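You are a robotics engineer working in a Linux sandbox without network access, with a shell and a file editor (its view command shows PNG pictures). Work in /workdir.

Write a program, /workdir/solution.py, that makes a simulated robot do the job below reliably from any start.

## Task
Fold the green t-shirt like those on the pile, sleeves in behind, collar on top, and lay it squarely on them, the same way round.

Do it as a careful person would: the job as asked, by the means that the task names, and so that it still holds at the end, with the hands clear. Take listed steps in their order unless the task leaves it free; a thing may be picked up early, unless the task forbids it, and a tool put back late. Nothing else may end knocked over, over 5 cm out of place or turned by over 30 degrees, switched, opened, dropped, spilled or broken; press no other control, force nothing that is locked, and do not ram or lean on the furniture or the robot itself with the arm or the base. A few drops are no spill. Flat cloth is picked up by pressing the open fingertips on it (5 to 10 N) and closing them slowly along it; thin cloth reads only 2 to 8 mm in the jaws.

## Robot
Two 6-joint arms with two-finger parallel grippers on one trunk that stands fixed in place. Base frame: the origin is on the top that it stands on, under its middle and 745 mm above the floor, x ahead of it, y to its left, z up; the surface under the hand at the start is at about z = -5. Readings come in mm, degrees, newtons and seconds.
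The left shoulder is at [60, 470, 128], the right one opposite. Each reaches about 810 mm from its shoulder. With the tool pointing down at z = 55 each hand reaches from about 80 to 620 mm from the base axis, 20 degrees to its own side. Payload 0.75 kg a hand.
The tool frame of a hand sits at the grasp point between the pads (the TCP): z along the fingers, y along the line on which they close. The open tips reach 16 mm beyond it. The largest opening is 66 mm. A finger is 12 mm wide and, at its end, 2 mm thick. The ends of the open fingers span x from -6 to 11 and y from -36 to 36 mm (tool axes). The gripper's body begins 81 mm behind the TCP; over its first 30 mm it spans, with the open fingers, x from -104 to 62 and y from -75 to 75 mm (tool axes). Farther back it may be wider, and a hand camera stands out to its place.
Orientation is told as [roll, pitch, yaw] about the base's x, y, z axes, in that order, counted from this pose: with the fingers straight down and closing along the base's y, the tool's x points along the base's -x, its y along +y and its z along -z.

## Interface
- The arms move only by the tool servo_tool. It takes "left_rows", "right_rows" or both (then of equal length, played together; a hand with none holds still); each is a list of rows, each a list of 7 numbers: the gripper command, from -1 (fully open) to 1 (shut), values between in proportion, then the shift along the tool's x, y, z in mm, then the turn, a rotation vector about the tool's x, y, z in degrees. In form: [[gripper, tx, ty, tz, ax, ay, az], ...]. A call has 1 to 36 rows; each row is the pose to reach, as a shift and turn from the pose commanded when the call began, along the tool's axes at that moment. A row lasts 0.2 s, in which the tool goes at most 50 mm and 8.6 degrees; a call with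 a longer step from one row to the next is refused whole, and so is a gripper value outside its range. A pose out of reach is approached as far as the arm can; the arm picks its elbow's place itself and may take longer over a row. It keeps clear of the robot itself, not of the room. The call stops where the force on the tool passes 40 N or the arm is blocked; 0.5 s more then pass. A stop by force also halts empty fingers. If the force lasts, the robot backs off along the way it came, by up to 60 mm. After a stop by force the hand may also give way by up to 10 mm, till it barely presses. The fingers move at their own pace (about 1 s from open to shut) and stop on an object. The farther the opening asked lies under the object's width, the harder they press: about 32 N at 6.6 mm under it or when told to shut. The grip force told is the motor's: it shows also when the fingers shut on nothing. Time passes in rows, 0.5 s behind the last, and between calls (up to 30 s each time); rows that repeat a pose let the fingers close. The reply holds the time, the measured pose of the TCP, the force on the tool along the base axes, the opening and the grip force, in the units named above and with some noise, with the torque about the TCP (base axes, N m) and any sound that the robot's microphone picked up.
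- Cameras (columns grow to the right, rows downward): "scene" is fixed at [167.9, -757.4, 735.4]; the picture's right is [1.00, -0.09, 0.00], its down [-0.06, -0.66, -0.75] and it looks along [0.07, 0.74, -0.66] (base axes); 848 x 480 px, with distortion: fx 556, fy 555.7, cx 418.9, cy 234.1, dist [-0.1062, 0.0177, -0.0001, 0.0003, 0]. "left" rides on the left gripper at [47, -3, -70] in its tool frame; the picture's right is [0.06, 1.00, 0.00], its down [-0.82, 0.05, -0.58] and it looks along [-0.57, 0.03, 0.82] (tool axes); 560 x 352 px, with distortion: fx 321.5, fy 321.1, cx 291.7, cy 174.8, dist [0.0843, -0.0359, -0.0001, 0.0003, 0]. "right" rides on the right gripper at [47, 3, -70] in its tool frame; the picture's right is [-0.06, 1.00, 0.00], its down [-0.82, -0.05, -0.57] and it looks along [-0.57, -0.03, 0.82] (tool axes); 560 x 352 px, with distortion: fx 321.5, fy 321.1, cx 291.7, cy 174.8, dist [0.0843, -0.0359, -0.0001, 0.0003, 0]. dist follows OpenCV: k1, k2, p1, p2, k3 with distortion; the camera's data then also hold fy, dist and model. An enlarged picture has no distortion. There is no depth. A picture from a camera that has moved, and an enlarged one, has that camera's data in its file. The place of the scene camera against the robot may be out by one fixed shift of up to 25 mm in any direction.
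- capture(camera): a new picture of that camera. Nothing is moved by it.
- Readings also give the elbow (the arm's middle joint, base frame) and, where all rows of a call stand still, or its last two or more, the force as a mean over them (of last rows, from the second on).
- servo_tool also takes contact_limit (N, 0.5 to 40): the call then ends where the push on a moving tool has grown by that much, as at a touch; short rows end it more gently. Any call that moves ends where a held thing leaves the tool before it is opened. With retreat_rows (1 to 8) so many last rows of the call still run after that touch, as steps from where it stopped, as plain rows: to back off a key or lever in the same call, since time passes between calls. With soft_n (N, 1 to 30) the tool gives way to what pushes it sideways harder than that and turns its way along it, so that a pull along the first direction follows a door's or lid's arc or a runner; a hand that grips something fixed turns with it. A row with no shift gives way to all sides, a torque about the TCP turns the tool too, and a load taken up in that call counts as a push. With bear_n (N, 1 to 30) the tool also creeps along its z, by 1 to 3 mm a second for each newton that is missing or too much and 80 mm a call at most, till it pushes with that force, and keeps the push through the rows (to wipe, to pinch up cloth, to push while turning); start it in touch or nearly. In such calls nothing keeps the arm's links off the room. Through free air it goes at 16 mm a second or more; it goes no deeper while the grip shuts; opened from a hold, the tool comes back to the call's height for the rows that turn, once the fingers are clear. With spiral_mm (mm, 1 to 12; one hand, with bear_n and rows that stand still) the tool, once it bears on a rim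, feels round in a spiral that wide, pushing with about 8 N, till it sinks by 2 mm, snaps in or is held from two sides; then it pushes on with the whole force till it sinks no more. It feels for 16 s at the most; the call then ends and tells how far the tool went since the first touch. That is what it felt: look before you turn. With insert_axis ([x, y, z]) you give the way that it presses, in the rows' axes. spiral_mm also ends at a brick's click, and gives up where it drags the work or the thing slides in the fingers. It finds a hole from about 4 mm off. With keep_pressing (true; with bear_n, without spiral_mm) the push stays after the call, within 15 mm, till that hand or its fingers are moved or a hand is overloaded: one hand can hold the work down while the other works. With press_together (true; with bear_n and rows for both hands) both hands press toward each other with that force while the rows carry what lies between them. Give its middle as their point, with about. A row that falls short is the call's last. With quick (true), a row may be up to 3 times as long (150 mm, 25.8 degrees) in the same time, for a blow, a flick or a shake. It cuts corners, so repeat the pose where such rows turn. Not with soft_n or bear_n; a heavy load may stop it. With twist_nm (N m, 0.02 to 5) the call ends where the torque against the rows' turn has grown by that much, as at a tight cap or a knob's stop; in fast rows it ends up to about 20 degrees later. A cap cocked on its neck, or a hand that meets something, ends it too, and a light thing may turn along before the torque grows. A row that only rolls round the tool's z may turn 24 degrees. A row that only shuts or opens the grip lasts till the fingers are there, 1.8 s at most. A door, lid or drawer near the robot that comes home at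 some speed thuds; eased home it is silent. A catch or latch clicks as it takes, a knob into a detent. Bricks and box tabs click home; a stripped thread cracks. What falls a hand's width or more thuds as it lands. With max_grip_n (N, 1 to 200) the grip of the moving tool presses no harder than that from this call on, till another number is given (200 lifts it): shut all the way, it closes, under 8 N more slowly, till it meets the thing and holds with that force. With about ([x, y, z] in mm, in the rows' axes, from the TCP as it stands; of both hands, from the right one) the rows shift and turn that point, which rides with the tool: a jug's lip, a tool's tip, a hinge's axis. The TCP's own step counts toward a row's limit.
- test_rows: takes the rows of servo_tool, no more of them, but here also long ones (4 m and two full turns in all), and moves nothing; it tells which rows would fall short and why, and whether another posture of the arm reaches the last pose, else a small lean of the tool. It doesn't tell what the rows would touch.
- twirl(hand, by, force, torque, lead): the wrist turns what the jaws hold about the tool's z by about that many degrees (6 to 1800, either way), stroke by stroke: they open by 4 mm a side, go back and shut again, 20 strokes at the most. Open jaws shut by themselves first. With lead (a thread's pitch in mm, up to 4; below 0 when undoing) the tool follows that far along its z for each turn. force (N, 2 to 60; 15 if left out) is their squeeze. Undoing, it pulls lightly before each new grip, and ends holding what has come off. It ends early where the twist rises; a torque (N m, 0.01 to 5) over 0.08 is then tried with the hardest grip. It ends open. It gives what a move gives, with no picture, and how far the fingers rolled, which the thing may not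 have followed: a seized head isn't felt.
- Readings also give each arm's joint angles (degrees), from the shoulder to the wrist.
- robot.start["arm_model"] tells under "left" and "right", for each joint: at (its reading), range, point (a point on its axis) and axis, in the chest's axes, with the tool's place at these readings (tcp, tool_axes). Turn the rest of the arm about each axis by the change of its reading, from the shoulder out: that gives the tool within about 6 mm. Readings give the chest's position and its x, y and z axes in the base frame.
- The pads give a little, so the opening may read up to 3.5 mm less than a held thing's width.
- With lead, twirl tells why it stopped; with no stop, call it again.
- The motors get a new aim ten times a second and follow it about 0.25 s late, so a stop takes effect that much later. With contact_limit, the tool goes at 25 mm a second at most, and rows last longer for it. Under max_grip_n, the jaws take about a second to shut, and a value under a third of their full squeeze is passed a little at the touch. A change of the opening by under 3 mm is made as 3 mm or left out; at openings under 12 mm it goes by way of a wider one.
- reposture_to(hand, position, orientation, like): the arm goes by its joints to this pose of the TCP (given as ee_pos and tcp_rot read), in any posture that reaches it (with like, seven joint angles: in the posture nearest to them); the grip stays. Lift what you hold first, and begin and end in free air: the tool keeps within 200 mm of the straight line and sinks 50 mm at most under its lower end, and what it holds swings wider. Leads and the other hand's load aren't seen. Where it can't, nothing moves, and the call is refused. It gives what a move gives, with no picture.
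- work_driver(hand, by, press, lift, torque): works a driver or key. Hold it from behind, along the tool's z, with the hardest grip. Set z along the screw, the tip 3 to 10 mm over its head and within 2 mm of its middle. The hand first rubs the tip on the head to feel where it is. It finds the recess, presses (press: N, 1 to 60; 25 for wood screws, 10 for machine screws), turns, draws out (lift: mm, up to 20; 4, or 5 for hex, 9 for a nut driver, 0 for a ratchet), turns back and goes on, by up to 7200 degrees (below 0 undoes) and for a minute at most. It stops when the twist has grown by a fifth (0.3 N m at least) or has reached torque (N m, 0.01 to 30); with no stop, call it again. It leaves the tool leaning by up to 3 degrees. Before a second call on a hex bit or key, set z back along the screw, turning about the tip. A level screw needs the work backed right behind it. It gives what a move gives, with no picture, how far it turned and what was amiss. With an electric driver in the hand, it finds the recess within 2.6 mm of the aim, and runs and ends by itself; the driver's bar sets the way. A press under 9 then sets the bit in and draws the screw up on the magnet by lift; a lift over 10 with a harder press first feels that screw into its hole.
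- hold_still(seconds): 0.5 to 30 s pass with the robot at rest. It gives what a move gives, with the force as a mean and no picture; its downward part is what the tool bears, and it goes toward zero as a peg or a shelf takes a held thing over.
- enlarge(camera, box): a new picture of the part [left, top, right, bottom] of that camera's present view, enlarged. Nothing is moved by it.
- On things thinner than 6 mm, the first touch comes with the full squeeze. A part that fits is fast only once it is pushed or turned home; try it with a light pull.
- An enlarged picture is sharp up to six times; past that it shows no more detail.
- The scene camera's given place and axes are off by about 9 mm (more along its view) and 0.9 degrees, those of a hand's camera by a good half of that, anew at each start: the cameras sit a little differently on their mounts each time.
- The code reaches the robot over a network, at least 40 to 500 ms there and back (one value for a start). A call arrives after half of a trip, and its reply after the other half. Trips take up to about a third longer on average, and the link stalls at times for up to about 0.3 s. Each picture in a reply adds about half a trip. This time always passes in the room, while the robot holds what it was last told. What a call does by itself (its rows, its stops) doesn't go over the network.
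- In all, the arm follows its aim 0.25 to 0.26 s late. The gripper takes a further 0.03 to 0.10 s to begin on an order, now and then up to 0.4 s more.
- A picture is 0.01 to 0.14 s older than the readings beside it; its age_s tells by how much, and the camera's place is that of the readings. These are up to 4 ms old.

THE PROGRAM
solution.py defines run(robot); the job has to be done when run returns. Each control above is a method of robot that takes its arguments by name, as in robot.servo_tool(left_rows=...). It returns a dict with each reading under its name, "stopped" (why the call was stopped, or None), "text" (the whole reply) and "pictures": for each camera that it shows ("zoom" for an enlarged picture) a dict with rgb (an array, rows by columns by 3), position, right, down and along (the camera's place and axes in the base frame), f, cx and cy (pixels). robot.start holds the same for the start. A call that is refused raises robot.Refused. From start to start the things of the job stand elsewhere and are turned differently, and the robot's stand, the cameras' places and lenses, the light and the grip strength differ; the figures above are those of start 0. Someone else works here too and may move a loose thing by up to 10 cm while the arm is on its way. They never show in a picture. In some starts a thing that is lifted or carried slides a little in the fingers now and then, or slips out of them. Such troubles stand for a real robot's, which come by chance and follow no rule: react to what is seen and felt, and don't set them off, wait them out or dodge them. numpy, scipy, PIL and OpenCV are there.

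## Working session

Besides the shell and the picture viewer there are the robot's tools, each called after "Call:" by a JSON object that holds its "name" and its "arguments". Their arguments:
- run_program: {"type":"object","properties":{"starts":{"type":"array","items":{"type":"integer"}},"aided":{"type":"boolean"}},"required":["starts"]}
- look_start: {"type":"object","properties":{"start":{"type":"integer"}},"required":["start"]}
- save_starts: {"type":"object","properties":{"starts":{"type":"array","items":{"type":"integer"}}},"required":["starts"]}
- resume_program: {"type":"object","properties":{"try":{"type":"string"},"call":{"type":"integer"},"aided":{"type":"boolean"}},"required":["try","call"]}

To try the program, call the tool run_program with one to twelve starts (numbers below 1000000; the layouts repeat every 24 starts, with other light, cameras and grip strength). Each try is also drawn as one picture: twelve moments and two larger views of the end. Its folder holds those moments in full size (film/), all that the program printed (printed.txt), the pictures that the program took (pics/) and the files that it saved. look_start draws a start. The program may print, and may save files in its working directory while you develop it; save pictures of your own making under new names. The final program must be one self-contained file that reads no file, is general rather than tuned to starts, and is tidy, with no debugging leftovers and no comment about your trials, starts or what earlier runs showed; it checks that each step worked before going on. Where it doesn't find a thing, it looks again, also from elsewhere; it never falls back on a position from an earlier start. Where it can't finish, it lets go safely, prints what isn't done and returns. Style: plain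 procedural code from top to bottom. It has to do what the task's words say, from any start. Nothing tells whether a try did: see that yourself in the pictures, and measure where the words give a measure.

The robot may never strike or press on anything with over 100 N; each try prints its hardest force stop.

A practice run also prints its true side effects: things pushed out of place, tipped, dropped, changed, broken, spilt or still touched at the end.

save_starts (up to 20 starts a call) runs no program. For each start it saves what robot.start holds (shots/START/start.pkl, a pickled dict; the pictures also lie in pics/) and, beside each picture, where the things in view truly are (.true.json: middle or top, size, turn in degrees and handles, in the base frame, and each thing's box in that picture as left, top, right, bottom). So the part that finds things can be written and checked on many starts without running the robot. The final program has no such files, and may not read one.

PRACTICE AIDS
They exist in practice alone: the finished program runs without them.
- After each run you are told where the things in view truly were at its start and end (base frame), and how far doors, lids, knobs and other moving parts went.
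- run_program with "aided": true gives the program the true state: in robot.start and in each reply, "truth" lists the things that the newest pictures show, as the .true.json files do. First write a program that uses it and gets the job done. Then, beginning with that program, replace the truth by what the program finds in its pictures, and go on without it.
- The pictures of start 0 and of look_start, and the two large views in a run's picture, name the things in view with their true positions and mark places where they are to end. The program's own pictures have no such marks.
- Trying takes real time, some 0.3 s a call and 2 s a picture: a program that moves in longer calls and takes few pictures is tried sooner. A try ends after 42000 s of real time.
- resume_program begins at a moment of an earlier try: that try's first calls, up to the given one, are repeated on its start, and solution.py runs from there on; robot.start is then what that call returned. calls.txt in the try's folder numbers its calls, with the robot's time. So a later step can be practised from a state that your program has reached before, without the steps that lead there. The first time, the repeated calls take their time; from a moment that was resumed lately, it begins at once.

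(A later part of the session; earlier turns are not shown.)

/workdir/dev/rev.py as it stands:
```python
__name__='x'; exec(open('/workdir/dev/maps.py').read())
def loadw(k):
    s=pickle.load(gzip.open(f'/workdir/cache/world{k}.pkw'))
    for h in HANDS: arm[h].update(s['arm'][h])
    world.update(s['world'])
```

```bash
cd /workdir; cat src/d_cam.py src/e_survey.py
```

```text
# ---------------------------------------------------------------- cameras

CELL, EXTENT = 2.0, 900.0
AXIS = np.arange(-EXTENT, EXTENT, CELL, dtype=np.float32)
GRID = np.stack(np.meshgrid(AXIS, AXIS, indexing="ij"), axis=-1)


def at(grid, points):
    """The values of a map of the table at some places."""
    index = np.clip(np.rint((np.asarray(points)[..., :2] + EXTENT) / CELL).astype(int), 0, len(AXIS) - 1)
    return grid[index[..., 0], index[..., 1]]


def distance_to(mask):
    return np.minimum(cv2.distanceTransform((~mask).astype(np.uint8), cv2.DIST_L2, 5), EXTENT) * CELL


def depth_in(mask):
    """How far each cell lies inside a mask; below zero outside it."""
    return distance_to(~mask) - distance_to(mask)


def without_specks(mask, radius):
    return distance_to(distance_to(~mask) > radius) <= radius


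def largest_part(mask):
    labels, count = ndimage.label(mask)
    return labels == np.bincount(labels.ravel())[1:].argmax() + 1 if count else mask


def above(points, height=0.0):
    """Places on the map, raised to a height over the table."""
    return joined(points[..., :2], np.add(world["table"], height)[..., None])


def camera_axes(picture):
    return np.c_[picture["right"], picture["down"], picture["along"]]


def camera_pose(picture, fix=None):
    """Where the hand's camera truly was for a picture."""
    hand, q = picture["hand"], picture["joints"]
    fix = arm[hand]["fix"] if fix is None else fix
    read_tcp, read_axes = chain(q)[2:]
    tcp, axes = tool_pose(hand, q + fix[JOINTS], fix)
    change = axes @ read_axes.T
    place = tcp + change @ (picture["position"] - SHOULDER[hand] - read_tcp) + axes @ fix[LENS_SHIFT]
    return place, change @ camera_axes(picture) @ rot_by(fix[LENS_TURN])


def project(picture, points, fix=None):
    """Pixels (column, row) at which points show; far outside the picture for those out of view."""
    fix = arm[picture["hand"]]["fix"] if fix is None else fix
    place, axes = camera_pose(picture, fix)
    local = (points - place) @ axes
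    flat = local[..., :2] / np.maximum(local[..., 2:], 1.0)
    r2 = np.minimum((flat ** 2).sum(axis=-1, keepdims=True), 1.5)
    flat = flat * (1 + picture["dist"][0] * r2 + picture["dist"][1] * r2 ** 2) * (1 + fix[FOCUS])
    return flat * [picture["f"], picture["fy"]] + [picture["cx"], picture["cy"]]


def back_project(picture, pixels, height):
    """Where the rays through some pixels meet a level over the table."""
    lens = np.array([[picture["f"], 0, picture["cx"]], [0, picture["fy"], picture["cy"]], [0, 0, 1]])
    flat = cv2.undistortPoints(np.asarray(pixels, float)[None], lens, np.asarray(picture["dist"]))[:, 0]
    place, axes = camera_pose(picture)
    rays = np.c_[flat, np.ones(len(flat))] @ axes.T
    return place + rays * (world["table"] + height - place[2]) / rays[:, 2:]


def sample(image, pixels):
    return cv2.remap(image, pixels.astype(np.float32), None, cv2.INTER_LINEAR)


def tinted(rgb, gains):
    return np.clip(rgb * gains, 0, 255).astype(np.uint8)


def balance_white(hand, pictures):
    """Take the colour cast out of a hand's pictures, these and all later ones. The table is their lightest part."""
    pixels = np.vstack([picture["rgb"][::4, ::4].reshape(-1, 3) for picture in pictures])
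    pixels = pixels[pixels.max(axis=1) < 254]
    white = np.median(pixels[pixels[:, 2] >= np.percentile(pixels[:, 2], 85)], axis=0)
    arm[hand]["gains"] = arm[hand]["gains"] * white.mean() / white
    for picture in pictures:
        picture["rgb"] = tinted(picture["rgb"], white.mean() / white)


def take_picture(hand):
    picture = dict(link["robot"].capture(camera=hand)["pictures"][hand], hand=hand, joints=read_joints(hand))
    picture["rgb"] = tinted(picture["rgb"], arm[hand]["gains"])
    picture["robot"] = np.vstack([MAST_BALLS, arm_balls(hand, true_joints(hand))[2:11],
                                  arm_balls(OTHER[hand], true_joints(OTHER[hand]))[2:]])
    log_picture(picture)  #DBG
    return picture


def find_fingers(pictures):
    """The pixels that a hand's open fingers cover: those that stay dark in its pictures."""
    light = np.percentile([picture["rgb"].mean(axis=-1) for picture in pictures], 75, axis=0)
    dark = ndimage.binary_opening(light < 0.55 * np.percentile(light, 85), iterations=2)
    labels, mask = ndimage.label(dark)[0], np.zeros(dark.shape, np.uint8)
    rows, columns = dark.shape
    for column in (3, columns - 4):
        finger = labels == np.bincount(labels[:, column], minlength=2)[1:].argmax() + 1
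        outline = np.vstack([np.argwhere(finger)[:, ::-1], [column, rows]])
        cv2.fillPoly(mask, [cv2.convexHull(outline.astype(np.int32))], 1)
    return cv2.dilate(mask, np.ones((15, 15)))


def in_view(picture):
    """The pixels of a picture that no part of the robot covers."""
    if "free" not in picture:
        covered = arm[picture["hand"]]["fingers"].copy()
        place, axes = camera_pose(picture)
        for ball in picture["robot"]:
            ray = unit(ball[:3] - place)
            if ray @ axes[:, 2] > 0.4:
                across = unit(np.cross(ray, axes[:, 1]))
                rim = np.array([ball[:3] + ball[3] * rot_by(ray * angle) @ across for angle in range(0, 360, 30)])
                cv2.fillPoly(covered, [project(picture, rim).astype(np.int32)], 1)
        picture["free"] = 1 - covered
    return picture["free"]


def on_map(picture, image, points):
    """An image that belongs to a picture as it shows at some points, and which of them are in view."""
    pixels = project(picture, points)
    return sample(image, pixels), sample(in_view(picture) * 255, pixels) == 255


def viewing_posture(hand, eye, target, roll):
    """A clear posture in which the camera looks at a target from a place, or from as near it as it gets."""
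    offset, mount = arm[hand]["mount"]
    home = SHOULDER[hand] + np.r_[unit((target - SHOULDER[hand])[:2]) * 300, 250]
    for share in np.linspace(0, 0.8, 9):
        place = eye + (home - eye) * share
        along = unit(target - place)
        right = unit(np.cross(rot_z(np.arange(0, 360, 15))[..., 0], along))
        axes = joined(right[..., None], np.cross(along, right)[..., None], along[:, None]) @ mount.T
        q = solve(hand, place - axes @ offset, axes)
        q = q[(q[:, 4] > 25) & (np.abs(q[:, 3]) < 100) & (clearance(hand, q) > 30)]
        if len(q):
            return q[np.abs(q[:, 5] - roll).argmin()]
    return None


def look_from(hand, eye, target, roll):
    """A list with the picture from that place, or an empty one if the hand cannot get there."""
    q = viewing_posture(hand, eye, target, roll)
    return [take_picture(hand)] if q is not None and go_to(hand, q, rest=4) else []


def greenness(rgb):
    soft = cv2.GaussianBlur(rgb.astype(np.float32), (0, 0), 0.8) + 8
    return np.log(soft[..., 1] / np.maximum(soft[..., 0], soft[..., 2]))


def find_eggs(picture):
    """For each print in a picture, the pixels of its three eggs: orange, white and blue."""
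    rgb = picture["rgb"]
    green = greenness(rgb)
    if (green > 0.12).sum() < 300:
        return []
    red = cv2.GaussianBlur(rgb[..., 0].astype(np.float32), (0, 0), 0.8)
    cloth = np.percentile(red[green > 0.12], 40)
    for contrast in (1.6, 1.4, 1.9):
        light = (red > cloth * contrast + 8).astype(np.uint8)
        _, labels, stats, middles = cv2.connectedComponentsWithStats(light)
        outside = cv2.dilate(light, np.ones((3, 3))) == 0
        ovals = []
        for i in np.flatnonzero((stats[:, 4] > 60) & (stats[:, 4] < 9000)):
            blob = labels == i
            ring = (cv2.dilate(blob.astype(np.uint8), np.ones((7, 7))) > 0) & outside
            ellipse = 4 * np.pi * np.sqrt(abs(np.linalg.det(np.cov(np.argwhere(blob).T))))
            cut = blob[[0, -1]].any() or blob[:, [0, -1]].any()
            if not cut and ring.any() and (green[ring] > 0.05).mean() > 0.93 and stats[i, 4] > 0.975 * ellipse:
                colour = rgb[blob].mean(axis=0)
                ovals.append((colour[2] / colour[0], stats[i, 4], *middles[i]))
        prints = []
        for trio in map(np.array, itertools.combinations(sorted(ovals), 3)):
            tints, areas, eggs = trio[:, 0], trio[:, 1], trio[:, 2:]
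            span = norm(eggs[0] - eggs[2])
            if (areas.min() > 0.5 * areas.max() and tints[2] > 1.15 * tints[0]
                    and norm(eggs[0] + eggs[2] - 2 * eggs[1]) < 0.25 * span and 1.4 < span / np.sqrt(np.median(areas)) < 3.6):
                prints.append(eggs)
        if prints:
            return prints
    return []


def prints_near(pictures, place, within):
    """Pairs of a picture and the eggs of a print that it shows near a place."""
    return [(picture, eggs) for picture in pictures for eggs in find_eggs(picture)
            if norm(back_project(picture, eggs, 45)[1, :2] - place[:2]) < within]


# ---------------------------------------------------------------- survey and calibration

EGG_HEIGHT = 35.5  # of the print on the pile, over the table
EGGS_BELOW_MIDDLE = 63.0
PILE_SIZE = np.array([229.0, 189.0])
PILE_HEIGHT = 38.0


def wake_up(robot):
    link.update(robot=robot, reply=robot.start)
    world["obstacles"].update(walls=(distance_to(np.abs(GRID[..., 0]) > 460), 2000), things=(np.zeros(GRID.shape[:2]), 150))
    for hand in HANDS:
        picture = robot.start["pictures"][hand]
        tcp, axes = tool_pose(hand, read_joints(hand))
        arm[hand]["mount"] = axes.T @ (picture["position"] - tcp), axes.T @ camera_axes(picture)
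        arm[hand].update(aim=chain(read_joints(hand))[2:], q=read_joints(hand), lead=np.zeros(6), unsure=True)
    for hand in HANDS:
        tuck(hand)


def look_around(shift):
    """Pictures of the table all round the robot's middle. A shift gives other views."""
    pictures = []
    for hand in HANDS:
        for swing in range(-20, 161, 30):
            out = heading(-SIDE[hand] * (swing - shift))
            foot = SHOULDER[hand][:2]
            reach = 330 if 60 < swing < 120 else 470
            pictures += look_from(hand, above(foot + 260 * out, 540 - 7 * shift), above(foot + reach * out), 160)
        tuck(hand)
        own = [picture for picture in pictures if picture["hand"] == hand]
        if len(own) < 3:
            raise Trouble(f"the {hand} hand cannot look around")
        balance_white(hand, own)
        arm[hand]["fingers"] = find_fingers(own)
    return pictures


def calibrate(near):
    """Find the errors of both arms and their cameras from many views of the pile's print. Gives its eggs, or None."""
    views = []
    for hand in HANDS:
        toward, wanted = bearing(SHOULDER[hand] - near), len(views) + 10
        for k in range(60):
            swing, slant, distance, roll = (k * np.array([0.618, 0.414, 0.732, 0.11])) % 1
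            eye = near + (260 + 220 * distance + 4 * k) * (rot_z(toward + 150 * swing - 75) @ rot_y(12 + 33 * slant))[:, 2]
            q = viewing_posture(hand, eye, near, 160 - 320 * roll)
            if q is not None:
                sight = np.c_[np.linspace(tool_pose(hand, q)[0], near, 20), np.full(20, 25)]
                if gap(sight, MAST_BALLS) > 0 and go_to(hand, q, rest=5):
                    views += prints_near([take_picture(hand)], near, 150)
            if len(views) >= wanted:
                break
        tuck(hand)
    return fit_arms(views) if len(views) > 5 else None


def fit_arms(views):
    size = len(SPREAD)

    def misfit(x):
        fix = dict(zip(HANDS, x[:2 * size].reshape(2, size) * SPREAD))
        errors = [project(picture, x[2 * size:].reshape(3, 3), fix[picture["hand"]]) - eggs for picture, eggs in views]
        errors = np.ravel(errors) / 0.25
        return np.r_[errors / (1 + (errors / 3) ** 2) ** 0.25, x[:2 * size]]

    eggs = np.median([back_project(picture, eggs, EGG_HEIGHT) for picture, eggs in views], axis=0)
    fit = least_squares(misfit, np.r_[np.zeros(2 * size), eggs.ravel()], max_nfev=60)
    errors = np.abs(fit.fun[:-2 * size]).reshape(len(views), -1).mean(axis=1)
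    log("calib", [p["hand"][0] for p, _ in views], errors, fit.x, fit.nfev)  #DBG
    if np.median(errors) > 2.5:
        return None
    for hand, fix in zip(HANDS, fit.x[:2 * size].reshape(2, size) * SPREAD):
        arm[hand]["q"] = arm[hand]["q"] + (fix - arm[hand]["fix"])[JOINTS]
        arm[hand]["fix"] = fix
    eggs = fit.x[2 * size:].reshape(3, 3)
    world["table"] = eggs[:, 2].mean() - EGG_HEIGHT
    return eggs


def set_pile(eggs):
    """Note where the pile lies, from the eggs of its print. Its angle is the way that the collar points."""
    angle = bearing(eggs[2] - eggs[0]) + 90
    world["pile"] = eggs[:, :2].mean(axis=0) + EGGS_BELOW_MIDDLE * heading(angle), angle
    world["obstacles"]["pile"] = distance_to(pile_cells(0)), PILE_HEIGHT + 10


def over_pile(points, margin=0):
    return np.all(np.abs(seen_from(points, *world["pile"])) < PILE_SIZE / 2 + margin, axis=-1)


def pile_cells(margin):
    return over_pile(GRID, margin)


def free_top():
    return world["top"] & ~pile_cells(8)


def long_edges(cells, brown, plain, slope):
    """The table's free edge, where the floor begins, and the edge opposite: outward direction and distances."""
    change = np.dstack(np.gradient(ndimage.gaussian_filter(brown.astype(float) - plain, 1.5)))
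    border = ndimage.binary_dilation(brown, iterations=3) & ndimage.binary_dilation(plain, iterations=3)
    lines = []
    for out in map(heading, np.arange(0, 360, 0.5)):
        votes = np.bincount(np.maximum(cells[border] @ out / 4, 0).astype(int), change[border] @ out)[1:]
        lines += [(votes.max(), 4.0 * votes.argmax() + 4, out)] if len(votes) else []
    _, front, out = max(lines, key=lambda line: line[0])
    usable = ~ndimage.binary_dilation(brown, iterations=8) & np.isfinite(slope[..., 0])
    lines = []
    for back in map(heading, bearing(-out) + np.arange(-2, 2.1, 0.5)):
        band = (cells[usable] @ back / 4).astype(int)
        bands = np.arange(25, band.max())
        steps = np.array(ndimage.median(-slope[usable] @ back, band, bands))
        steps *= np.minimum(np.bincount(np.maximum(band, 0))[bands] / 100, 1) ** 2
        first = np.argmax(steps > min(0.035, 0.6 * steps.max()))
        lines.append((steps[first:first + 5].max(), 4.0 * (bands[first] + steps[first:first + 5].argmax()), back))
    return [(front, out), max(lines, key=lambda line: line[0])[1:]]


def map_table(pictures):
    """Note where the table is bare, and where walls and other things stand."""
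    cells = GRID[::2, ::2]
    colours, slopes = [], []
    for hand in HANDS:
        own = [picture for picture in pictures if picture["hand"] == hand]
        views = [on_map(picture, np.log(cv2.GaussianBlur(picture["rgb"].astype(np.float32), (0, 0), 2) + 5),
                        above(cells)) for picture in own]
        nearby = np.vstack([colour[shown & (norm(cells) < 330)] for colour, shown in views])
        white = np.median(nearby[nearby.sum(axis=1) > np.percentile(nearby.sum(axis=1), 70)], axis=0)
        for colour, shown in views:
            colours.append(np.ma.array(colour - white, mask=np.dstack([~shown] * 3)))
            slope = np.dstack(np.gradient(cv2.GaussianBlur(colour.mean(axis=-1), (0, 0), 1.5)))
            slopes.append(np.ma.array(slope, mask=np.dstack([~ndimage.binary_erosion(shown, iterations=4)] * 2)))
    red, green, blue = np.ma.median(np.ma.stack(colours), axis=0).filled(np.nan).transpose(2, 0, 1)
    brown, leafy = red - blue > 0.13, green - red > 0.12
    bare = ~brown & ~leafy & (green > -0.95)
    top, walls = np.ones(GRID.shape[:2], bool), np.zeros(GRID.shape[:2], bool)
    edges = long_edges(cells, brown, bare, np.ma.stack(slopes).mean(axis=0).filled(np.nan))
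    log("edges", edges, edges[0][0] + edges[1][0]); DBG["e"] = cells, brown, np.ma.stack(slopes).mean(axis=0).filled(np.nan), edges  #DBG
    for distance, out in edges:
        top &= GRID @ out < distance - 4
        if brown[(np.abs(cells @ out - distance - 70) < 50) & np.isfinite(red)].mean() < 0.6:
            walls |= GRID @ out > distance
    bare, cloth, shown = (np.kron(mask, np.ones((2, 2), bool)) for mask in (bare, leafy & (red < -0.7), np.isfinite(red)))
    feet = (norm(GRID) < 58) | ((np.abs(GRID[..., 0]) < 166) & (np.abs(np.abs(GRID[..., 1]) - 470) < 108))
    shirt = ndimage.binary_fill_holes(largest_part(cloth & top & (norm(GRID) < 650) & ~pile_cells(20)))
    known = distance_to(shirt | feet | pile_cells(10)) < 30
    things = without_specks(top & shown & ~bare & ~known, 12)
    world["top"] = top & (shown | known) & ~feet & (distance_to(things) > 4)
    world["obstacles"].update(walls=(distance_to(walls), 2000), things=(np.maximum(distance_to(things) - 22, 0), 150))
    return shirt


def survey():
    """Find the pile, calibrate the arms on it and map the table. Gives a place at which to look for the shirt."""
    for shift in (0, 10, 20):
        pictures = look_around(shift)
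        seen = [back_project(picture, eggs, EGG_HEIGHT)[1] for picture in pictures for eggs in find_eggs(picture)]
        eggs = calibrate(min(seen, key=lambda place: norm(seen - place).sum())) if seen else None
        if eggs is not None:
            set_pile(eggs)
            heap = map_table(pictures)
            return GRID[heap if heap.any() else world["top"]].mean(axis=0)
    raise Trouble("the pile of folded shirts is not to be seen")
```

```bash
cd /workdir; cat src/b_arm.py src/c_move.py; cat dev/sub.py dev/ld.py dev/t_chk.py dev/t_st.py dev/t_next.py
```

```text
# ---------------------------------------------------------------- arm model

SHOULDER = {hand: np.array([60.0, 470.0 * SIDE[hand], 128.0]) for hand in HANDS}
UPPER_ARM, ELBOW_BEND, FOREARM, TOOL_LENGTH = 305.94, 11.31, 300.0, 199.7
JOINT_RANGE = np.array([[-168, 168], [-98, 66], [24, 168], [-165, 165], [12, 119], [-166, 166]], float)
DOWN = np.diag([-1.0, 1.0, -1.0])
TUCKED = np.array([0.0, -45.0, 120.0, 0.0, 95.0, 0.0])
OPEN, SHUT = 66.0, 0.0
# Balls (x, y, z, radius) that cover the hand, in tool axes, and the robot's mast.
HAND_BALLS = np.array([[0, 0, -150, 34], [-88, 0, -122, 36], [41, 0, -95, 24], [0, 52, -92, 32], [0, -52, -92, 32],
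                       [0, 36, -50, 29], [0, -36, -50, 29], [2, 33, 0, 12], [2, -33, 0, 12]], float)
MAST_BALLS = np.array([[0, 0, 32, 54], [-170, 0, 630, 35], [-110, 0, 675, 75]]
                      + [[4 - 164 * t, 0, 90 + 490 * t, 23] for t in np.linspace(0, 1, 24)])
# What is calibrated for each arm, and how far off each figure is likely to be.
JOINTS, LENS_TURN, LENS_SHIFT, FOOT_TURN, FOOT_SHIFT, FOCUS = (
    slice(0, 6), slice(6, 9), slice(9, 12), slice(12, 15), slice(15, 18), 18)
SPREAD = np.array([1, .2, .4, 2.5, 2, 2.2, .3, .3, .3, 5, 5, 5, .2, .2, .01, 2, 2, 2, .004])

arm = {hand: {"fix": np.zeros(len(SPREAD)), "opening": OPEN, "touch": 3.5, "gains": np.ones(3)} for hand in HANDS}
world = {"table": -5.0, "obstacles": {}}
link = {}


def reading(hand, name):
    return np.array(link["reply"][f"{hand}_{name}"], float)


def read_joints(hand):
    mirror = -SIDE[hand]
    return np.delete(reading(hand, "joint angles"), 2) * [mirror, 1, 1, mirror, 1, mirror]


def true_joints(hand):
    return read_joints(hand) + arm[hand]["fix"][JOINTS]


def chain(q):
    """Elbow, wrist, TCP and tool axes of an ideal arm, from its shoulder."""
    swing = rot_z(q[..., 0])
    elbow = (swing @ rot_y(q[..., 1] + ELBOW_BEND))[..., 2] * UPPER_ARM
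    forearm = swing @ rot_y(q[..., 1] + q[..., 2])
    wrist = elbow + forearm[..., 2] * FOREARM
    axes = forearm @ rot_z(q[..., 3]) @ rot_y(q[..., 4]) @ rot_z(q[..., 5])
    return elbow, wrist, wrist + axes[..., 2] * TOOL_LENGTH, axes


def tool_pose(hand, q, fix=None):
    fix = arm[hand]["fix"] if fix is None else fix
    foot = rot_by(fix[FOOT_TURN])
    tcp, axes = chain(q)[2:]
    return SHOULDER[hand] + fix[FOOT_SHIFT] + tcp @ foot.T, foot @ axes


def solve(hand, tcp, axes):
    """The joint angles that put the tool at a pose; not a number where it is out of reach."""
    fix = arm[hand]["fix"]
    foot = rot_by(fix[FOOT_TURN])
    wrist = (tcp - axes[..., 2] * TOOL_LENGTH - SHOULDER[hand] - fix[FOOT_SHIFT]) @ foot
    cos = np.clip((norm(wrist) ** 2 - UPPER_ARM ** 2 - FOREARM ** 2) / (2 * UPPER_ARM * FOREARM), -1, 1)
    swing, bend = bearing(wrist), np.degrees(np.arccos(cos))
    lift = np.degrees(np.arccos(wrist[..., 2] / norm(wrist))) - bearing(FOREARM * heading(bend) + (UPPER_ARM, 0))
    rest = inverse(foot @ rot_z(swing) @ rot_y(lift + bend)) @ axes
    q = np.stack([swing, lift - ELBOW_BEND, bend + ELBOW_BEND, bearing(rest[..., 2]),
                  np.degrees(np.arccos(rest[..., 2, 2].clip(-1, 1))), -bearing(-rest[..., 2, :])], axis=-1)
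    return np.where(np.all(q == q.clip(*JOINT_RANGE.T), axis=-1, keepdims=True), q, np.nan)


def arm_balls(hand, q):
    """Balls that cover an arm: two for its foot, six for the upper arm, seven for the forearm, then the hand."""
    *points, axes = chain(q)
    elbow, wrist, tcp = (point[..., None, :] for point in points)
    t = np.linspace(0, 1, 7)[:, None]
    middles = np.concatenate([0 * tcp + [[0, 0, -100], [-148, 0, -85]], elbow * t[:-1], elbow + (wrist - elbow) * t,
                              tcp + HAND_BALLS[:, :3] @ inverse(axes)], axis=-2)
    radii = np.r_[117, 76, 55, 35, 35, 35, 35, 45, 55, 45, 32, 32, 38, 38, 36, HAND_BALLS[:, 3]]
    return joined(middles + SHOULDER[hand], radii[:, None])


def gap(a, b):
    """The least distance between two sets of balls."""
    squares = (norm(a[..., :3]) ** 2)[..., None] + (norm(b[..., :3]) ** 2)[..., None, :] - 2 * a[..., :3] @ inverse(b[..., :3])
    return ((np.sqrt(squares + 1e-6) - b[..., None, :, 3]).min(axis=-1) - a[..., 3]).min(axis=-1)


def clearance(hand, q, other=None):
    """The least distance from the arm to the mast, its own foot, the room and the other arm."""
    least, reached = np.full(q.shape[:-1], -np.inf), np.isfinite(q[..., 0])
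    balls = arm_balls(hand, q[reached])
    moving = balls[:, 4:]
    height, radii = moving[..., 2] - world["table"], moving[..., 3]
    misread = SHOULDER[hand][1] * np.radians(arm[hand]["fix"][0]) / 2
    mast = MAST_BALLS + (misread, 0, 0, abs(misread))  # also where it seems to be by the arm's readings
    gaps = [gap(moving, mast), gap(balls[:, 14:], balls[:, :6]), (height - radii)[:, :-4].min(axis=1)]
    if other is not None:
        gaps.append(gap(moving, arm_balls(OTHER[hand], other)))
    for distance, top in world["obstacles"].values():
        room = np.hypot(at(distance, moving), np.maximum(height - top, 0)) - radii
        gaps.append((room if top > 60 else room[:, :-4]).min(axis=1))
    least[reached] = np.min(gaps, axis=0)
    return least


# ---------------------------------------------------------------- moving

STICTION = np.array([0.25, 0.25, 0.45, 0.2, 0.1, 0.25])  # by how much each joint stops short of its aim


def sag(q):
    """By how much the joints give under the arm's weight."""
    elbow, wrist, tcp = (point[:2] @ heading(q[0]) / 500 for point in chain(q)[:3])
    return np.array([0, 0.7 * tcp, 0.8 * (tcp - elbow), 0, 0.6 * (tcp - wrist), 0])


def settle_aim(hand):
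    """Give the arm an absolute aim where it stands, from which later rows count."""
    q = true_joints(hand)
    tcp, axes = chain(read_joints(hand) - sag(q))[2:]
    try:
        link["reply"] = link["robot"].reposture_to(
            hand=hand, position=(tcp + SHOULDER[hand]).tolist(), like=reading(hand, "joint angles").tolist(),
            orientation=Rotation.from_matrix(axes @ DOWN).as_euler("xyz", degrees=True).tolist())
    except link["robot"].Refused:
        log("sync refused")  #DBG
        return
    arm[hand].update(aim=(tcp, axes), q=q, lead=np.zeros(6), unsure=False)
    log_reply("sync", [hand])  #DBG


def rows_for(hand, path):
    """The rows for a path, with the aim and the joints' lead that they end with."""
    (origin, frame), last, lead = (arm[hand][key] for key in ("aim", "q", "lead"))
    rows, turn = [], np.zeros(3)
    for q, opening in path:
        lead, last = np.clip(lead + (q - last) / 2, -STICTION, STICTION), q
        tcp, axes = chain(q - arm[hand]["fix"][JOINTS] - sag(q) + lead)[2:]
        short = turn_of(frame.T @ axes)
        turn = min((short, short - 360 * unit(short)), key=lambda choice: norm(choice - turn))
        rows.append(np.r_[1 - 2 * opening / OPEN, frame.T @ (tcp - origin), turn].tolist())
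    return rows, (tcp, axes), lead


def drive(paths):
    """Play rows of (joint angles, opening) for one or both hands. True if all of them were reached."""
    count = max(len(path) for path in paths.values())
    paths = {hand: path + [path[-1]] * (count - len(path)) for hand, path in paths.items()}
    first = 0
    while first < count:
        turns = np.max([norm(np.array(rows_for(hand, path[first:first + 36])[0])[:, 4:]) for hand, path in paths.items()], axis=0)
        last = first + next((i for i, turn in enumerate(turns) if turn > 175), len(turns))
        plans = {hand: rows_for(hand, path[first:last]) for hand, path in paths.items()}
        try:
            reply = link["reply"] = link["robot"].servo_tool(**{f"{hand}_rows": plans[hand][0] for hand in paths}, quick=True)
            reached = not reply["stopped"] and "out of reach" not in reply["text"]
        except link["robot"].Refused:
            log("REFUSED")  #DBG
            reached = False
        for hand, (_, aim, lead) in plans.items():
            q, opening = paths[hand][last - 1]
            arm[hand].update(aim=aim, q=q, lead=lead, opening=opening)
            if not reached:
                arm[hand].update(aim=chain(read_joints(hand))[2:], q=true_joints(hand), unsure=True)
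        log_reply("drive", list(paths))  #DBG
        if not reached:
            return False
        first = last
    return True


def joint_steps(begin, end, pace=1.0):
    """Postures from one to another, so close together that each makes a row."""
    for count in itertools.count(max(1, int(np.abs(end - begin).max() / (10 * pace)))):
        steps = np.linspace(begin, end, count + 1)
        tcp, axes = chain(steps)[2:]
        if norm(np.diff(tcp, axis=0)).max() < 42 * pace and norm(turn_of(inverse(axes[:-1]) @ axes[1:])).max() < 7.5 * pace:
            return list(steps[1:])


def route(hand, goal):
    """Postures by which the empty hand gets to a goal without touching anything, or None."""
    begin, other = arm[hand]["q"], arm[OTHER[hand]]["q"]
    margin = min(20, clearance(hand, begin, other) - 2, clearance(hand, goal, other) - 2)
    lowest = min(world["table"] + 120, *(tool_pose(hand, q)[0][2] - 5 for q in (begin, goal)))

    def drawn_in(q, share, scatter):
        q = np.r_[q[0], (q + (TUCKED - q) * share)[1:5], q[5]] + scatter * DICE.normal(size=6)
        return q.clip(*(JOINT_RANGE + (4, -4)).T) if scatter else q

    plain = [(0, 0), (.3, 0), (0, .3), (.3, .3), (.6, 0), (0, .6), (.6, .6), (1, .3), (.3, 1), (1, 1)]
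    detours = [(*shares, 0) for shares in plain] + list(DICE.uniform(0, [0.7, 0.7, 30], (200, 3)))
    for leave, arrive, scatter in detours if clearance(hand, goal, other) > 4 else ():
        stops = [begin, drawn_in(begin, leave, scatter), drawn_in(goal, arrive, scatter), goal]
        legs = [(a, b) for a, b in zip(stops, stops[1:]) if norm(a - b) > 0]
        way = np.vstack([goal] + [np.linspace(a, b, 2 + int(np.abs(b - a).max() / 3)) for a, b in legs])
        if clearance(hand, way, other).min() > margin and tool_pose(hand, way)[0][:, 2].min() > lowest:
            return [q for a, b in legs for q in joint_steps(a, b, pace=2.0) + [b]] + [goal]
    return None


def go_to(hand, goal, opening=OPEN, rest=0, make_room=True):
    """Move an empty hand through free air and let it rest for some rows. True if it got there."""
    if arm[hand]["unsure"]:
        settle_aim(hand)
    way = route(hand, goal)
    if way is None and make_room and arm[OTHER[hand]]["opening"] > SHUT and tuck(OTHER[hand]):
        way = route(hand, goal)
    return way is not None and drive({hand: [(q, opening) for q in way + [goal] * rest]})


def tuck(hand):
    """Draw an arm in over its own foot, out of the other's way and view."""
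    q = arm[hand]["q"]
    goal = np.r_[np.clip(q[0], -110, 110), TUCKED[1:5], q[5]]
    return norm(goal - q) < 5 or go_to(hand, goal, make_room=False)


def sub(f,a,b):
    f='/workdir/'+(f if '/' in f else 'src/'+f+'.py'); s=open(f).read(); assert s.count(a)==1,(f,a,s.count(a)); open(f,'w').write(s.replace(a,b))
def setfn(f,name,text):
    import re
    f='/workdir/'+(f if '/' in f else 'src/'+f+'.py'); s=open(f).read(); m=re.search(r'^def '+name+r'\(.*?(?=^\S|\Z)',s,re.S|re.M); assert m,(f,name)
    open(f,'w').write(s[:m.start()]+(text.strip('\n')+'\n\n\n' if text.strip() else '')+s[m.end():])
import sys; sys.path.insert(0,'/workdir/dev')
import sol
from sol import *
from mont import mont
import gzip, glob
def pic(d,i): return pickle.load(open(f'/workdir/runs/{d}/p{i:03d}.pkl','rb'))
def state(d,name,k=-1):
    s=pickle.load(gzip.open(sorted(glob.glob(f'/workdir/runs/{d}/state_*_{name}.pkz'))[k]))
    for h in HANDS: arm[h].update(s['arm'][h])
    world.update(s['world'])
    if isinstance(world['obstacles'],list): world['obstacles']=dict(zip(('walls','things','pile'),world['obstacles']))
    return s
def show(ims,cols,w=None,labels=None): cv2.imwrite('/workdir/v/m.png',mont([np.ascontiguousarray(i[...,::-1]) if i.ndim==3 else i for i in ims],cols,w,labels))
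def topview(im): return np.ascontiguousarray(im[::-1,::-1])
def ortho(P,mid,half=320,res=1.6,h=5):
    a=np.arange(half,-half,-res); G=above(np.stack(np.meshgrid(a+mid[0],a+mid[1],indexing='ij'),-1),h)
    out=np.zeros(G.shape,np.uint8); best=np.full(G.shape[:2],1e9)
    for p in P:
        im,ok=on_map(p,p['rgb'],G); c=camera_pose(p)[0]; d=np.where(ok,norm(G[...,:2]-c[:2])+3*np.maximum(0,15-cv2.distanceTransform(ok.astype(np.uint8),cv2.DIST_L2,3))*10,2e9); m=d<best; out[m]=im[m]; best[m]=d[m]
    px=lambda p:(int((mid[1]+half-p[1])/res),int((mid[0]+half-p[0])/res))
    return out,px
def tr(s):
    t=[x for x in s['truth'] if x['name']=='green t-shirt']; return t[0] if t else None
def draw_state(d,k,half=320,res=1.6,line=False,name='shirt'):
    s=state(d,name,k); sh=s['shirt']; im,px=ortho([pic(d,i) for i in sh['pictures']],sh['middle'],half,res)
    if line: cv2.polylines(im,[np.array([px(p) for p in sh['outline']])],True,(255,0,255),1)
    t=tr(s)
    if t:
        for c,p in zip('hHsSn',t['own_corners']+[t['neck']]): cv2.circle(im,px(p),2,(255,0,0),-1); cv2.putText(im,c,px(p),0,0.5,(255,0,0),1)
    return im,px,s
def nstates(d,name='shirt'): return len(glob.glob(f'/workdir/runs/{d}/state_*_{name}.pkz'))
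def reshirt(d,k):
    s=state(d,'shirt',k); return shirt_in([pic(d,i) for i in s['shirt']['pictures']],free_top())[0]
def draw_lie(im,px,lie):
    for l,c in zip(layers_of(lie),itertools.cycle(((255,255,0),(0,255,255),(255,0,255)))): cv2.polylines(im,[np.array([px(p) for p in l])],True,c,1)
def cached(pat): 
    for f in sorted(glob.glob(f'/workdir/cache/{pat}.pkz')):
        c=pickle.load(gzip.open(f)); m=c['shirt']['middle']; c['shirt']['area']=c['shirt']['mask'].sum()*4; c['px']=lambda p,m=m:(int((m[1]+320-p[1])/1.6),int((m[0]+320-p[0])/1.6)); yield c
def marks(c):
    im=c['im'].copy(); t=c['truth']
    for ch,p in zip('hHsSn',t['own_corners']+[t['neck']] if t else []): cv2.circle(im,c['px'](p),2,(255,0,0),-1); cv2.putText(im,ch,c['px'](p),0,0.5,(255,0,0),1)
    return im
exec(open('/workdir/dev/ld.py').read())
for n in sys.argv[1].split(','):
    r,s,k=n.replace('.',':').split(':'); d=f'{r}_start{s}'; st=state(d,'shirt',int(k)); P=[pic(d,i) for i in st['shirt']['pictures']]; L=['']
    sol.log=lambda *a:L.append(f"{list(a[1].values())} {a[2]}"); print(n,round(misfit_on_pile(P),2),L[-1])
exec(open('/workdir/dev/ld.py').read())
sol.log=lambda *a:None
ims=[];lab=[]
for n in sys.argv[1].split(','):
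    r,s,k=n.replace('.',':').split(':'); d=f'{r}_start{s}'; st=state(d,'shirt',int(k)); P=[pic(d,i) for i in st['shirt']['pictures']]; sh=st['shirt']
    onp='eggs' not in sh; fr=world['pile'] if onp else (sh['middle'],sh['eggs'][1])
    u=np.mgrid[150:-150:-2.,130:-130:-2.].transpose(1,2,0); h=relief(P,placed(u,*fr))
    im=cv2.applyColorMap(np.uint8(np.minimum((h+41*(not onp))*2.3,255)),cv2.COLORMAP_TURBO)[...,::-1].copy(); im[h==0]=0
    cv2.rectangle(im,(65-47,75-57),(65+47,75+57),(255,255,255),1)
    for q in seen_from(np.array(tr(st)['corners'])[:,:2],*fr) if st['truth'] else (): cv2.circle(im,(int(65-q[1]/2),int(75-q[0]/2)),2,(255,0,255),-1)
    ims.append(im); lab.append(n)
show(ims,int(sys.argv[2]),int(sys.argv[3]),lab)
# t_next.py RUN s:k,.. [v] : next step for cached states (parallel), drawn on the map
__name__='x'; exec(open('/workdir/dev/maps.py').read())
import multiprocessing as mp, subprocess
sol.LAG=0.1
def one(n):
    d,k=n.split(':'); d=f'{sys.argv[1]}_start{d}'; c=next(cached(f'{d}_{int(k):02d}')); state(d,'shirt',int(k)); t=time.time(); L=[]; sol.log=lambda *a:L.append(' '.join(map(str,a)))
    if int(sys.argv[1])<33: o=world['obstacles']; o['things']=(np.maximum(o['things'][0]-22,0),150)
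    sh=c['shirt']
    try: name,pl=sol.next_step(sh,{'score':-55,'name':'shoulders'},[])
    except Trouble: name,pl='NONE',None
    print(n,name,'%.0fs'%(time.time()-t),pl and (round(pl['twist']),round(pl.get('score',0))),*([l[7:] for l in L if l[:4]=='OPTI']+[l for l in L if l[:4]=='TRAC'] if len(sys.argv)>3 else []),flush=True)
    im,px=mapim(); cv2.polylines(im,[np.array([px(q) for q in sh['outline']])],True,(0,90,0),3)
    if pl:
        for b in swept(pl['steps'],box(-170,60,92))[::2] if 'steps' in pl else []: cv2.polylines(im,[np.array([px(q) for q in b])],True,(0,0,255),1)
        for h,w in pl['poses'].items(): cv2.polylines(im,[np.array([px(q) for q in w])],False,(255,0,255) if h=='left' else (255,128,0),2)
    return im[110:580,200:700],f'{n} {name}'
R=[one(n) for n in sys.argv[2].split(',')]
show([r[0] for r in R],min(6,len(R)),260,[r[1] for r in R])
```

```bash
cd /workdir; cat dev/t_way.py; echo ----; cat dev/ideal.py; echo ----; cat dev/lays.py; ls cache | cut -d_ -f1 | uniq -c
```

```text
import sys; A=sys.argv[1:]; sys.argv=sys.argv[:1]
exec(open('/workdir/dev/ideal.py').read())
for k in eval(A[0]+','):
    load(k); R=np.random.default_rng(0); room=depth_in(free_top()); n=0; out=[]; t=time.time()
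    while n<int(A[1]):
        c=R.uniform((-600,-500),(600,500)); a=R.uniform(-180,180)
        if at(room,placed(box(-115,115,95),c,a)).min()<10: continue
        if ease_for_both(*(placed([(40,y)],c,a) for y in (-60,60)),[0])[0]<-20: continue
        n+=1; p=sol.lift_onto_pile(sol.ideal(c-47*heading(a),a,-66))
        if p: out.append(f"{p['hold']:.0f}/{p['twist']:.0f}/{p['off']:.0f}")
    print(k,np.round(world['pile'][0]),round(world['pile'][1]),*out,f'{time.time()-t:.0f}s')
----
# ideal.py worlds(3,12,..|all) reps [v] : plans the whole job on idealised cloth; draws the last chain of each world if v
__name__='x'; exec(open('/workdir/dev/rev.py').read())
import collections, multiprocessing as mp
def load(k):
    if os.path.exists(f'/workdir/cache/world{k}.pkw'): loadw(k)
    else:
        d=sorted(f for f in glob.glob(f'/workdir/runs/*_start{k}') if glob.glob(f+'/state_*_shirt.pkz'))[-1].split('/')[-1]; state(d,'shirt',0); o=world['obstacles']
        if int(d[:3])<33: o['things']=(np.maximum(o['things'][0]-22,0),150)
        o['pile']=distance_to(pile_cells(0)),48
    for key in [k for k in world if isinstance(k,tuple)]: del world[key]
def mk(polys,eggs=None):
    m=np.zeros(GRID.shape[:2],np.uint8)
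    for p in polys: cv2.fillPoly(m,[((np.array(p)[:,::-1]+EXTENT)/CELL).astype(np.int32)],1)
    m=largest_part((m>0)&SEEN())
    return dict(mask=m,outline=outline_of(m),middle=GRID[m].mean(0),outside=distance_to(m),room=distance_to(~SEEN()),area=m.sum()*4,eggs=eggs,print=np.tile(eggs[0],(99,1)) if eggs else np.zeros((0,2)))
SEEN=getattr(sol,'in_sight',free_top)
_lf=sol.lay_flat
def lf(grasps,pair,side,spare):
    p=_lf(grasps,pair,side,spare); return p and dict(p,pair=pair,side=side)
sol.lay_flat=lf; S={}; sol.lies_face_up=lambda s,l:S['up']
def rec(sh):
    if S.get('lie') is None or sh['area']>113000 and sh['eggs']: return None
    lie,miss=refined(sh,S['lie'],1 if len(S['lie'])>3 else .1); return lie if miss<6 else None
sol.recognise=rec; sol.find_hem=lambda sh:None
def from_lie(): l=S['lie']; return mk(layers_of(l),(on_table(EGGS,l),l[2]) if S['up'] and len(l)==3 else None)
def fit2(a,b): t=bearing(b[0]-b[1])-bearing(a[0]-a[1]); return placed(-a.mean(0),b.mean(0),t),t
def chain_(k,seed,ims=None):
    R=np.random.default_rng(seed); S.clear(); pl=world['pile']; c=np.array([100,-190*np.sign(pl[0][1])])
    sh=mk([c+90*heading(np.arange(0,360,30)+seed)]); last={}; names=[]; out=[]
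    while len(names)<9:
        t=time.time(); L=[]; sol.log=lambda *a:L.append(' '.join(map(str,a))); WHY.clear()
        try: name,p=sol.next_step(sh,last,names)
        except Trouble: name,p='NONE',None
        out.append(f"{name.split()[0]}{len(p['grasps']) if name=='stretch' else ''}({round(p['twist']) if p else ''},{round(p.get('score',0)) if p else ''},{time.time()-t:.0f}s)")
        if ims is not None:
            print(k,name,*[l for l in L if l[:4] in('MEAS','COLL')])
            im,px=mapim(); cv2.polylines(im,[np.array([px(q) for q in sh['outline']])],True,(0,90,0),3)
            for h,w in p['poses'].items() if p else (): col=(255,0,255) if h=='left' else (255,128,0); cv2.polylines(im,[np.array([px(q) for q in w])],False,col,3); cv2.circle(im,px(w[0]),7,col,-1)
            ims.append((im[140:640,200:700],f'{k} {name}'))
        if not p or names and (name=='shake' or len(p['grasps'])==1 and name!='aside'): return out+['FAILED',str(dict(WHY.most_common(9))).replace("'","")]+[l for l in L if l[:4] in('OPTI','CHOR')]
        names.append(name); last=dict(p,name=name); a,b=(np.array([w[i][:2] for w in p['poses'].values()]) for i in (0,-1)); b=b+R.normal(0,5,b.shape)
        if name=='shake': sh=mk([placed([(10,20),(-380,90),(-480,0),(-380,-90),(10,-20)],b[0],p['trail'])]); continue
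        if name=='onto the pile': return out
        if name in('stretch','again'):
            if name=='stretch': S.update(up=R.random()<.5); first=R.integers(2)
            else: m0=np.sign(S['lie'][3]); first=int(norm(a-on_table(HEM*[1,-m0],S['lie'])).argmin())
            for m in (1,-1):
                ch=np.array([HEM,SLEEVE_TIP*MIRROR])*[1,m]; o,t=fit2(ch,b[[first,1-first]]); n=wrap(bearing(ch[1]-ch[0])-90*m)
                if (placed(EGGS,o,t)-b.mean(0))@(p['middle']-b.mean(0))>0: break
            if name=='again' and np.sign(n)!=m0: S['up']=not S['up']
            S['lie']=np.r_[o,t,n,ch[0]@heading(n)]; sh=from_lie()
        elif 'pair' in p:
            t=bearing(b[0]-b[1])-90; t+=180*(heading(t)@(b.mean(0)-p['middle'])<0); t-=bearing(p['pair'][0]-p['pair'][1])-90
            S.update(lie=np.r_[placed(-p['pair'].mean(0),b.mean(0),t),t],up=S['up']==(p['side']>0)); sh=from_lie()
        else:
            o,t=fit2(a,b) if len(a)>1 else sol.moved_by(p,np.zeros(2),0); e=placed(sh['eggs'][0],o,t),sh['eggs'][1]+t; S['lie']=None
            sh=mk([placed(box(-263 if name=='sides in' else -66,146,88 if name=='sides in' else 95),*e),placed([(140,65),(162,50),(152,0),(162,-50),(140,-65)],*e)],e)
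    return out+['LONG']
exec(open('/workdir/dev/why.py').read())
def job(k):
    load(k); ims=[] if len(sys.argv)>3 else None; r=[chain_(k,s,ims) for s in eval(sys.argv[2])]
    for o in r: print(k,*o,flush=True)
    return ims
if len(sys.argv)>2:
    K=[3,12,15,18,25,30,32,34,35,38,40,41,44,46,47,0,1,2,4,5,6,7,9,13,19,21] if sys.argv[1]=='all' else eval(sys.argv[1]+',')
    if len(sys.argv)>3: I=sum(map(job,K),[]); show([i[0] for i in I],7,250,[i[1] for i in I])
    else:
        for i in (0,1):
            if os.fork()==0: list(map(job,K[i::2])); os._exit(0)
        os.wait(); os.wait()
----
exec(open('/workdir/dev/ld.py').read())
import re
for r in sys.argv[1].split(','):
  for d in sorted(glob.glob(f'runs/{r}_start*')):
    B=open(d+'/log.txt').read().split('\nSTATE')
    for k,b in enumerate(B):
        if 'STEP onto' not in b: continue
        state(d[5:],'shirt',k-1); pl=re.findall(r'^PLAN.*',b,re.M)[0]; V={h:(np.array(a.split(),float),np.array(e.split(),float)) for h,a,e in re.findall(r'([lr]) \[(.*?)\] -> \[(.*?)\]',pl)}
        E={h:seen_from(V[h][1][:2],*world['pile']) for h in V}; w=re.findall(r'# ?\d+ pinch t=\S+ (.) .* w (\S+)',b)[-2:]; ms=re.findall(r'^MEASURE (\S+) (\S+) .*\[(.*)\]',b,re.M)[0]; W=np.array(ms[2].split(),float)
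        s=f"{d[5:].replace('_start',' ')}:{k} len {int(ms[1])-int(ms[0])} w {W[1]:.0f},{W.max():.0f} hands l{E['l'].round()} r{E['r'].round()} tw {float(re.findall(r'^twist (\S+)',b,re.M)[0]):.0f} grip {' '.join(''.join(x) for x in sorted(w))}"
        t=re.findall(r'^TRUE corners (.*) neck (\[.*?\])',B[k+1],re.M) if k+1<len(B) else []
        if t:
            C=np.array(eval(t[0][0])); f,rr=C[C[:,0]>0],C[C[:,0]<0]; s+=f" | front y {np.sort(f[:,1])} rear y {np.sort(rr[:,1])} x {rr[:,0].mean():.0f} neck {t[0][1]} chk {(re.findall(r'^CHECK.*\} (.*)',B[k+1],re.M) or [''])[0]}"
        print(re.sub(r'\.(?=\D)','',re.sub(' +',' ',s)))
     44 011
     72 013
     97 016
    103 017
    166 018
    197 033
    193 037
    137 041
    310 044
    265 045
      1 world12.pkw
      1 world15.pkw
      1 world18.pkw
      1 world3.pkw
```

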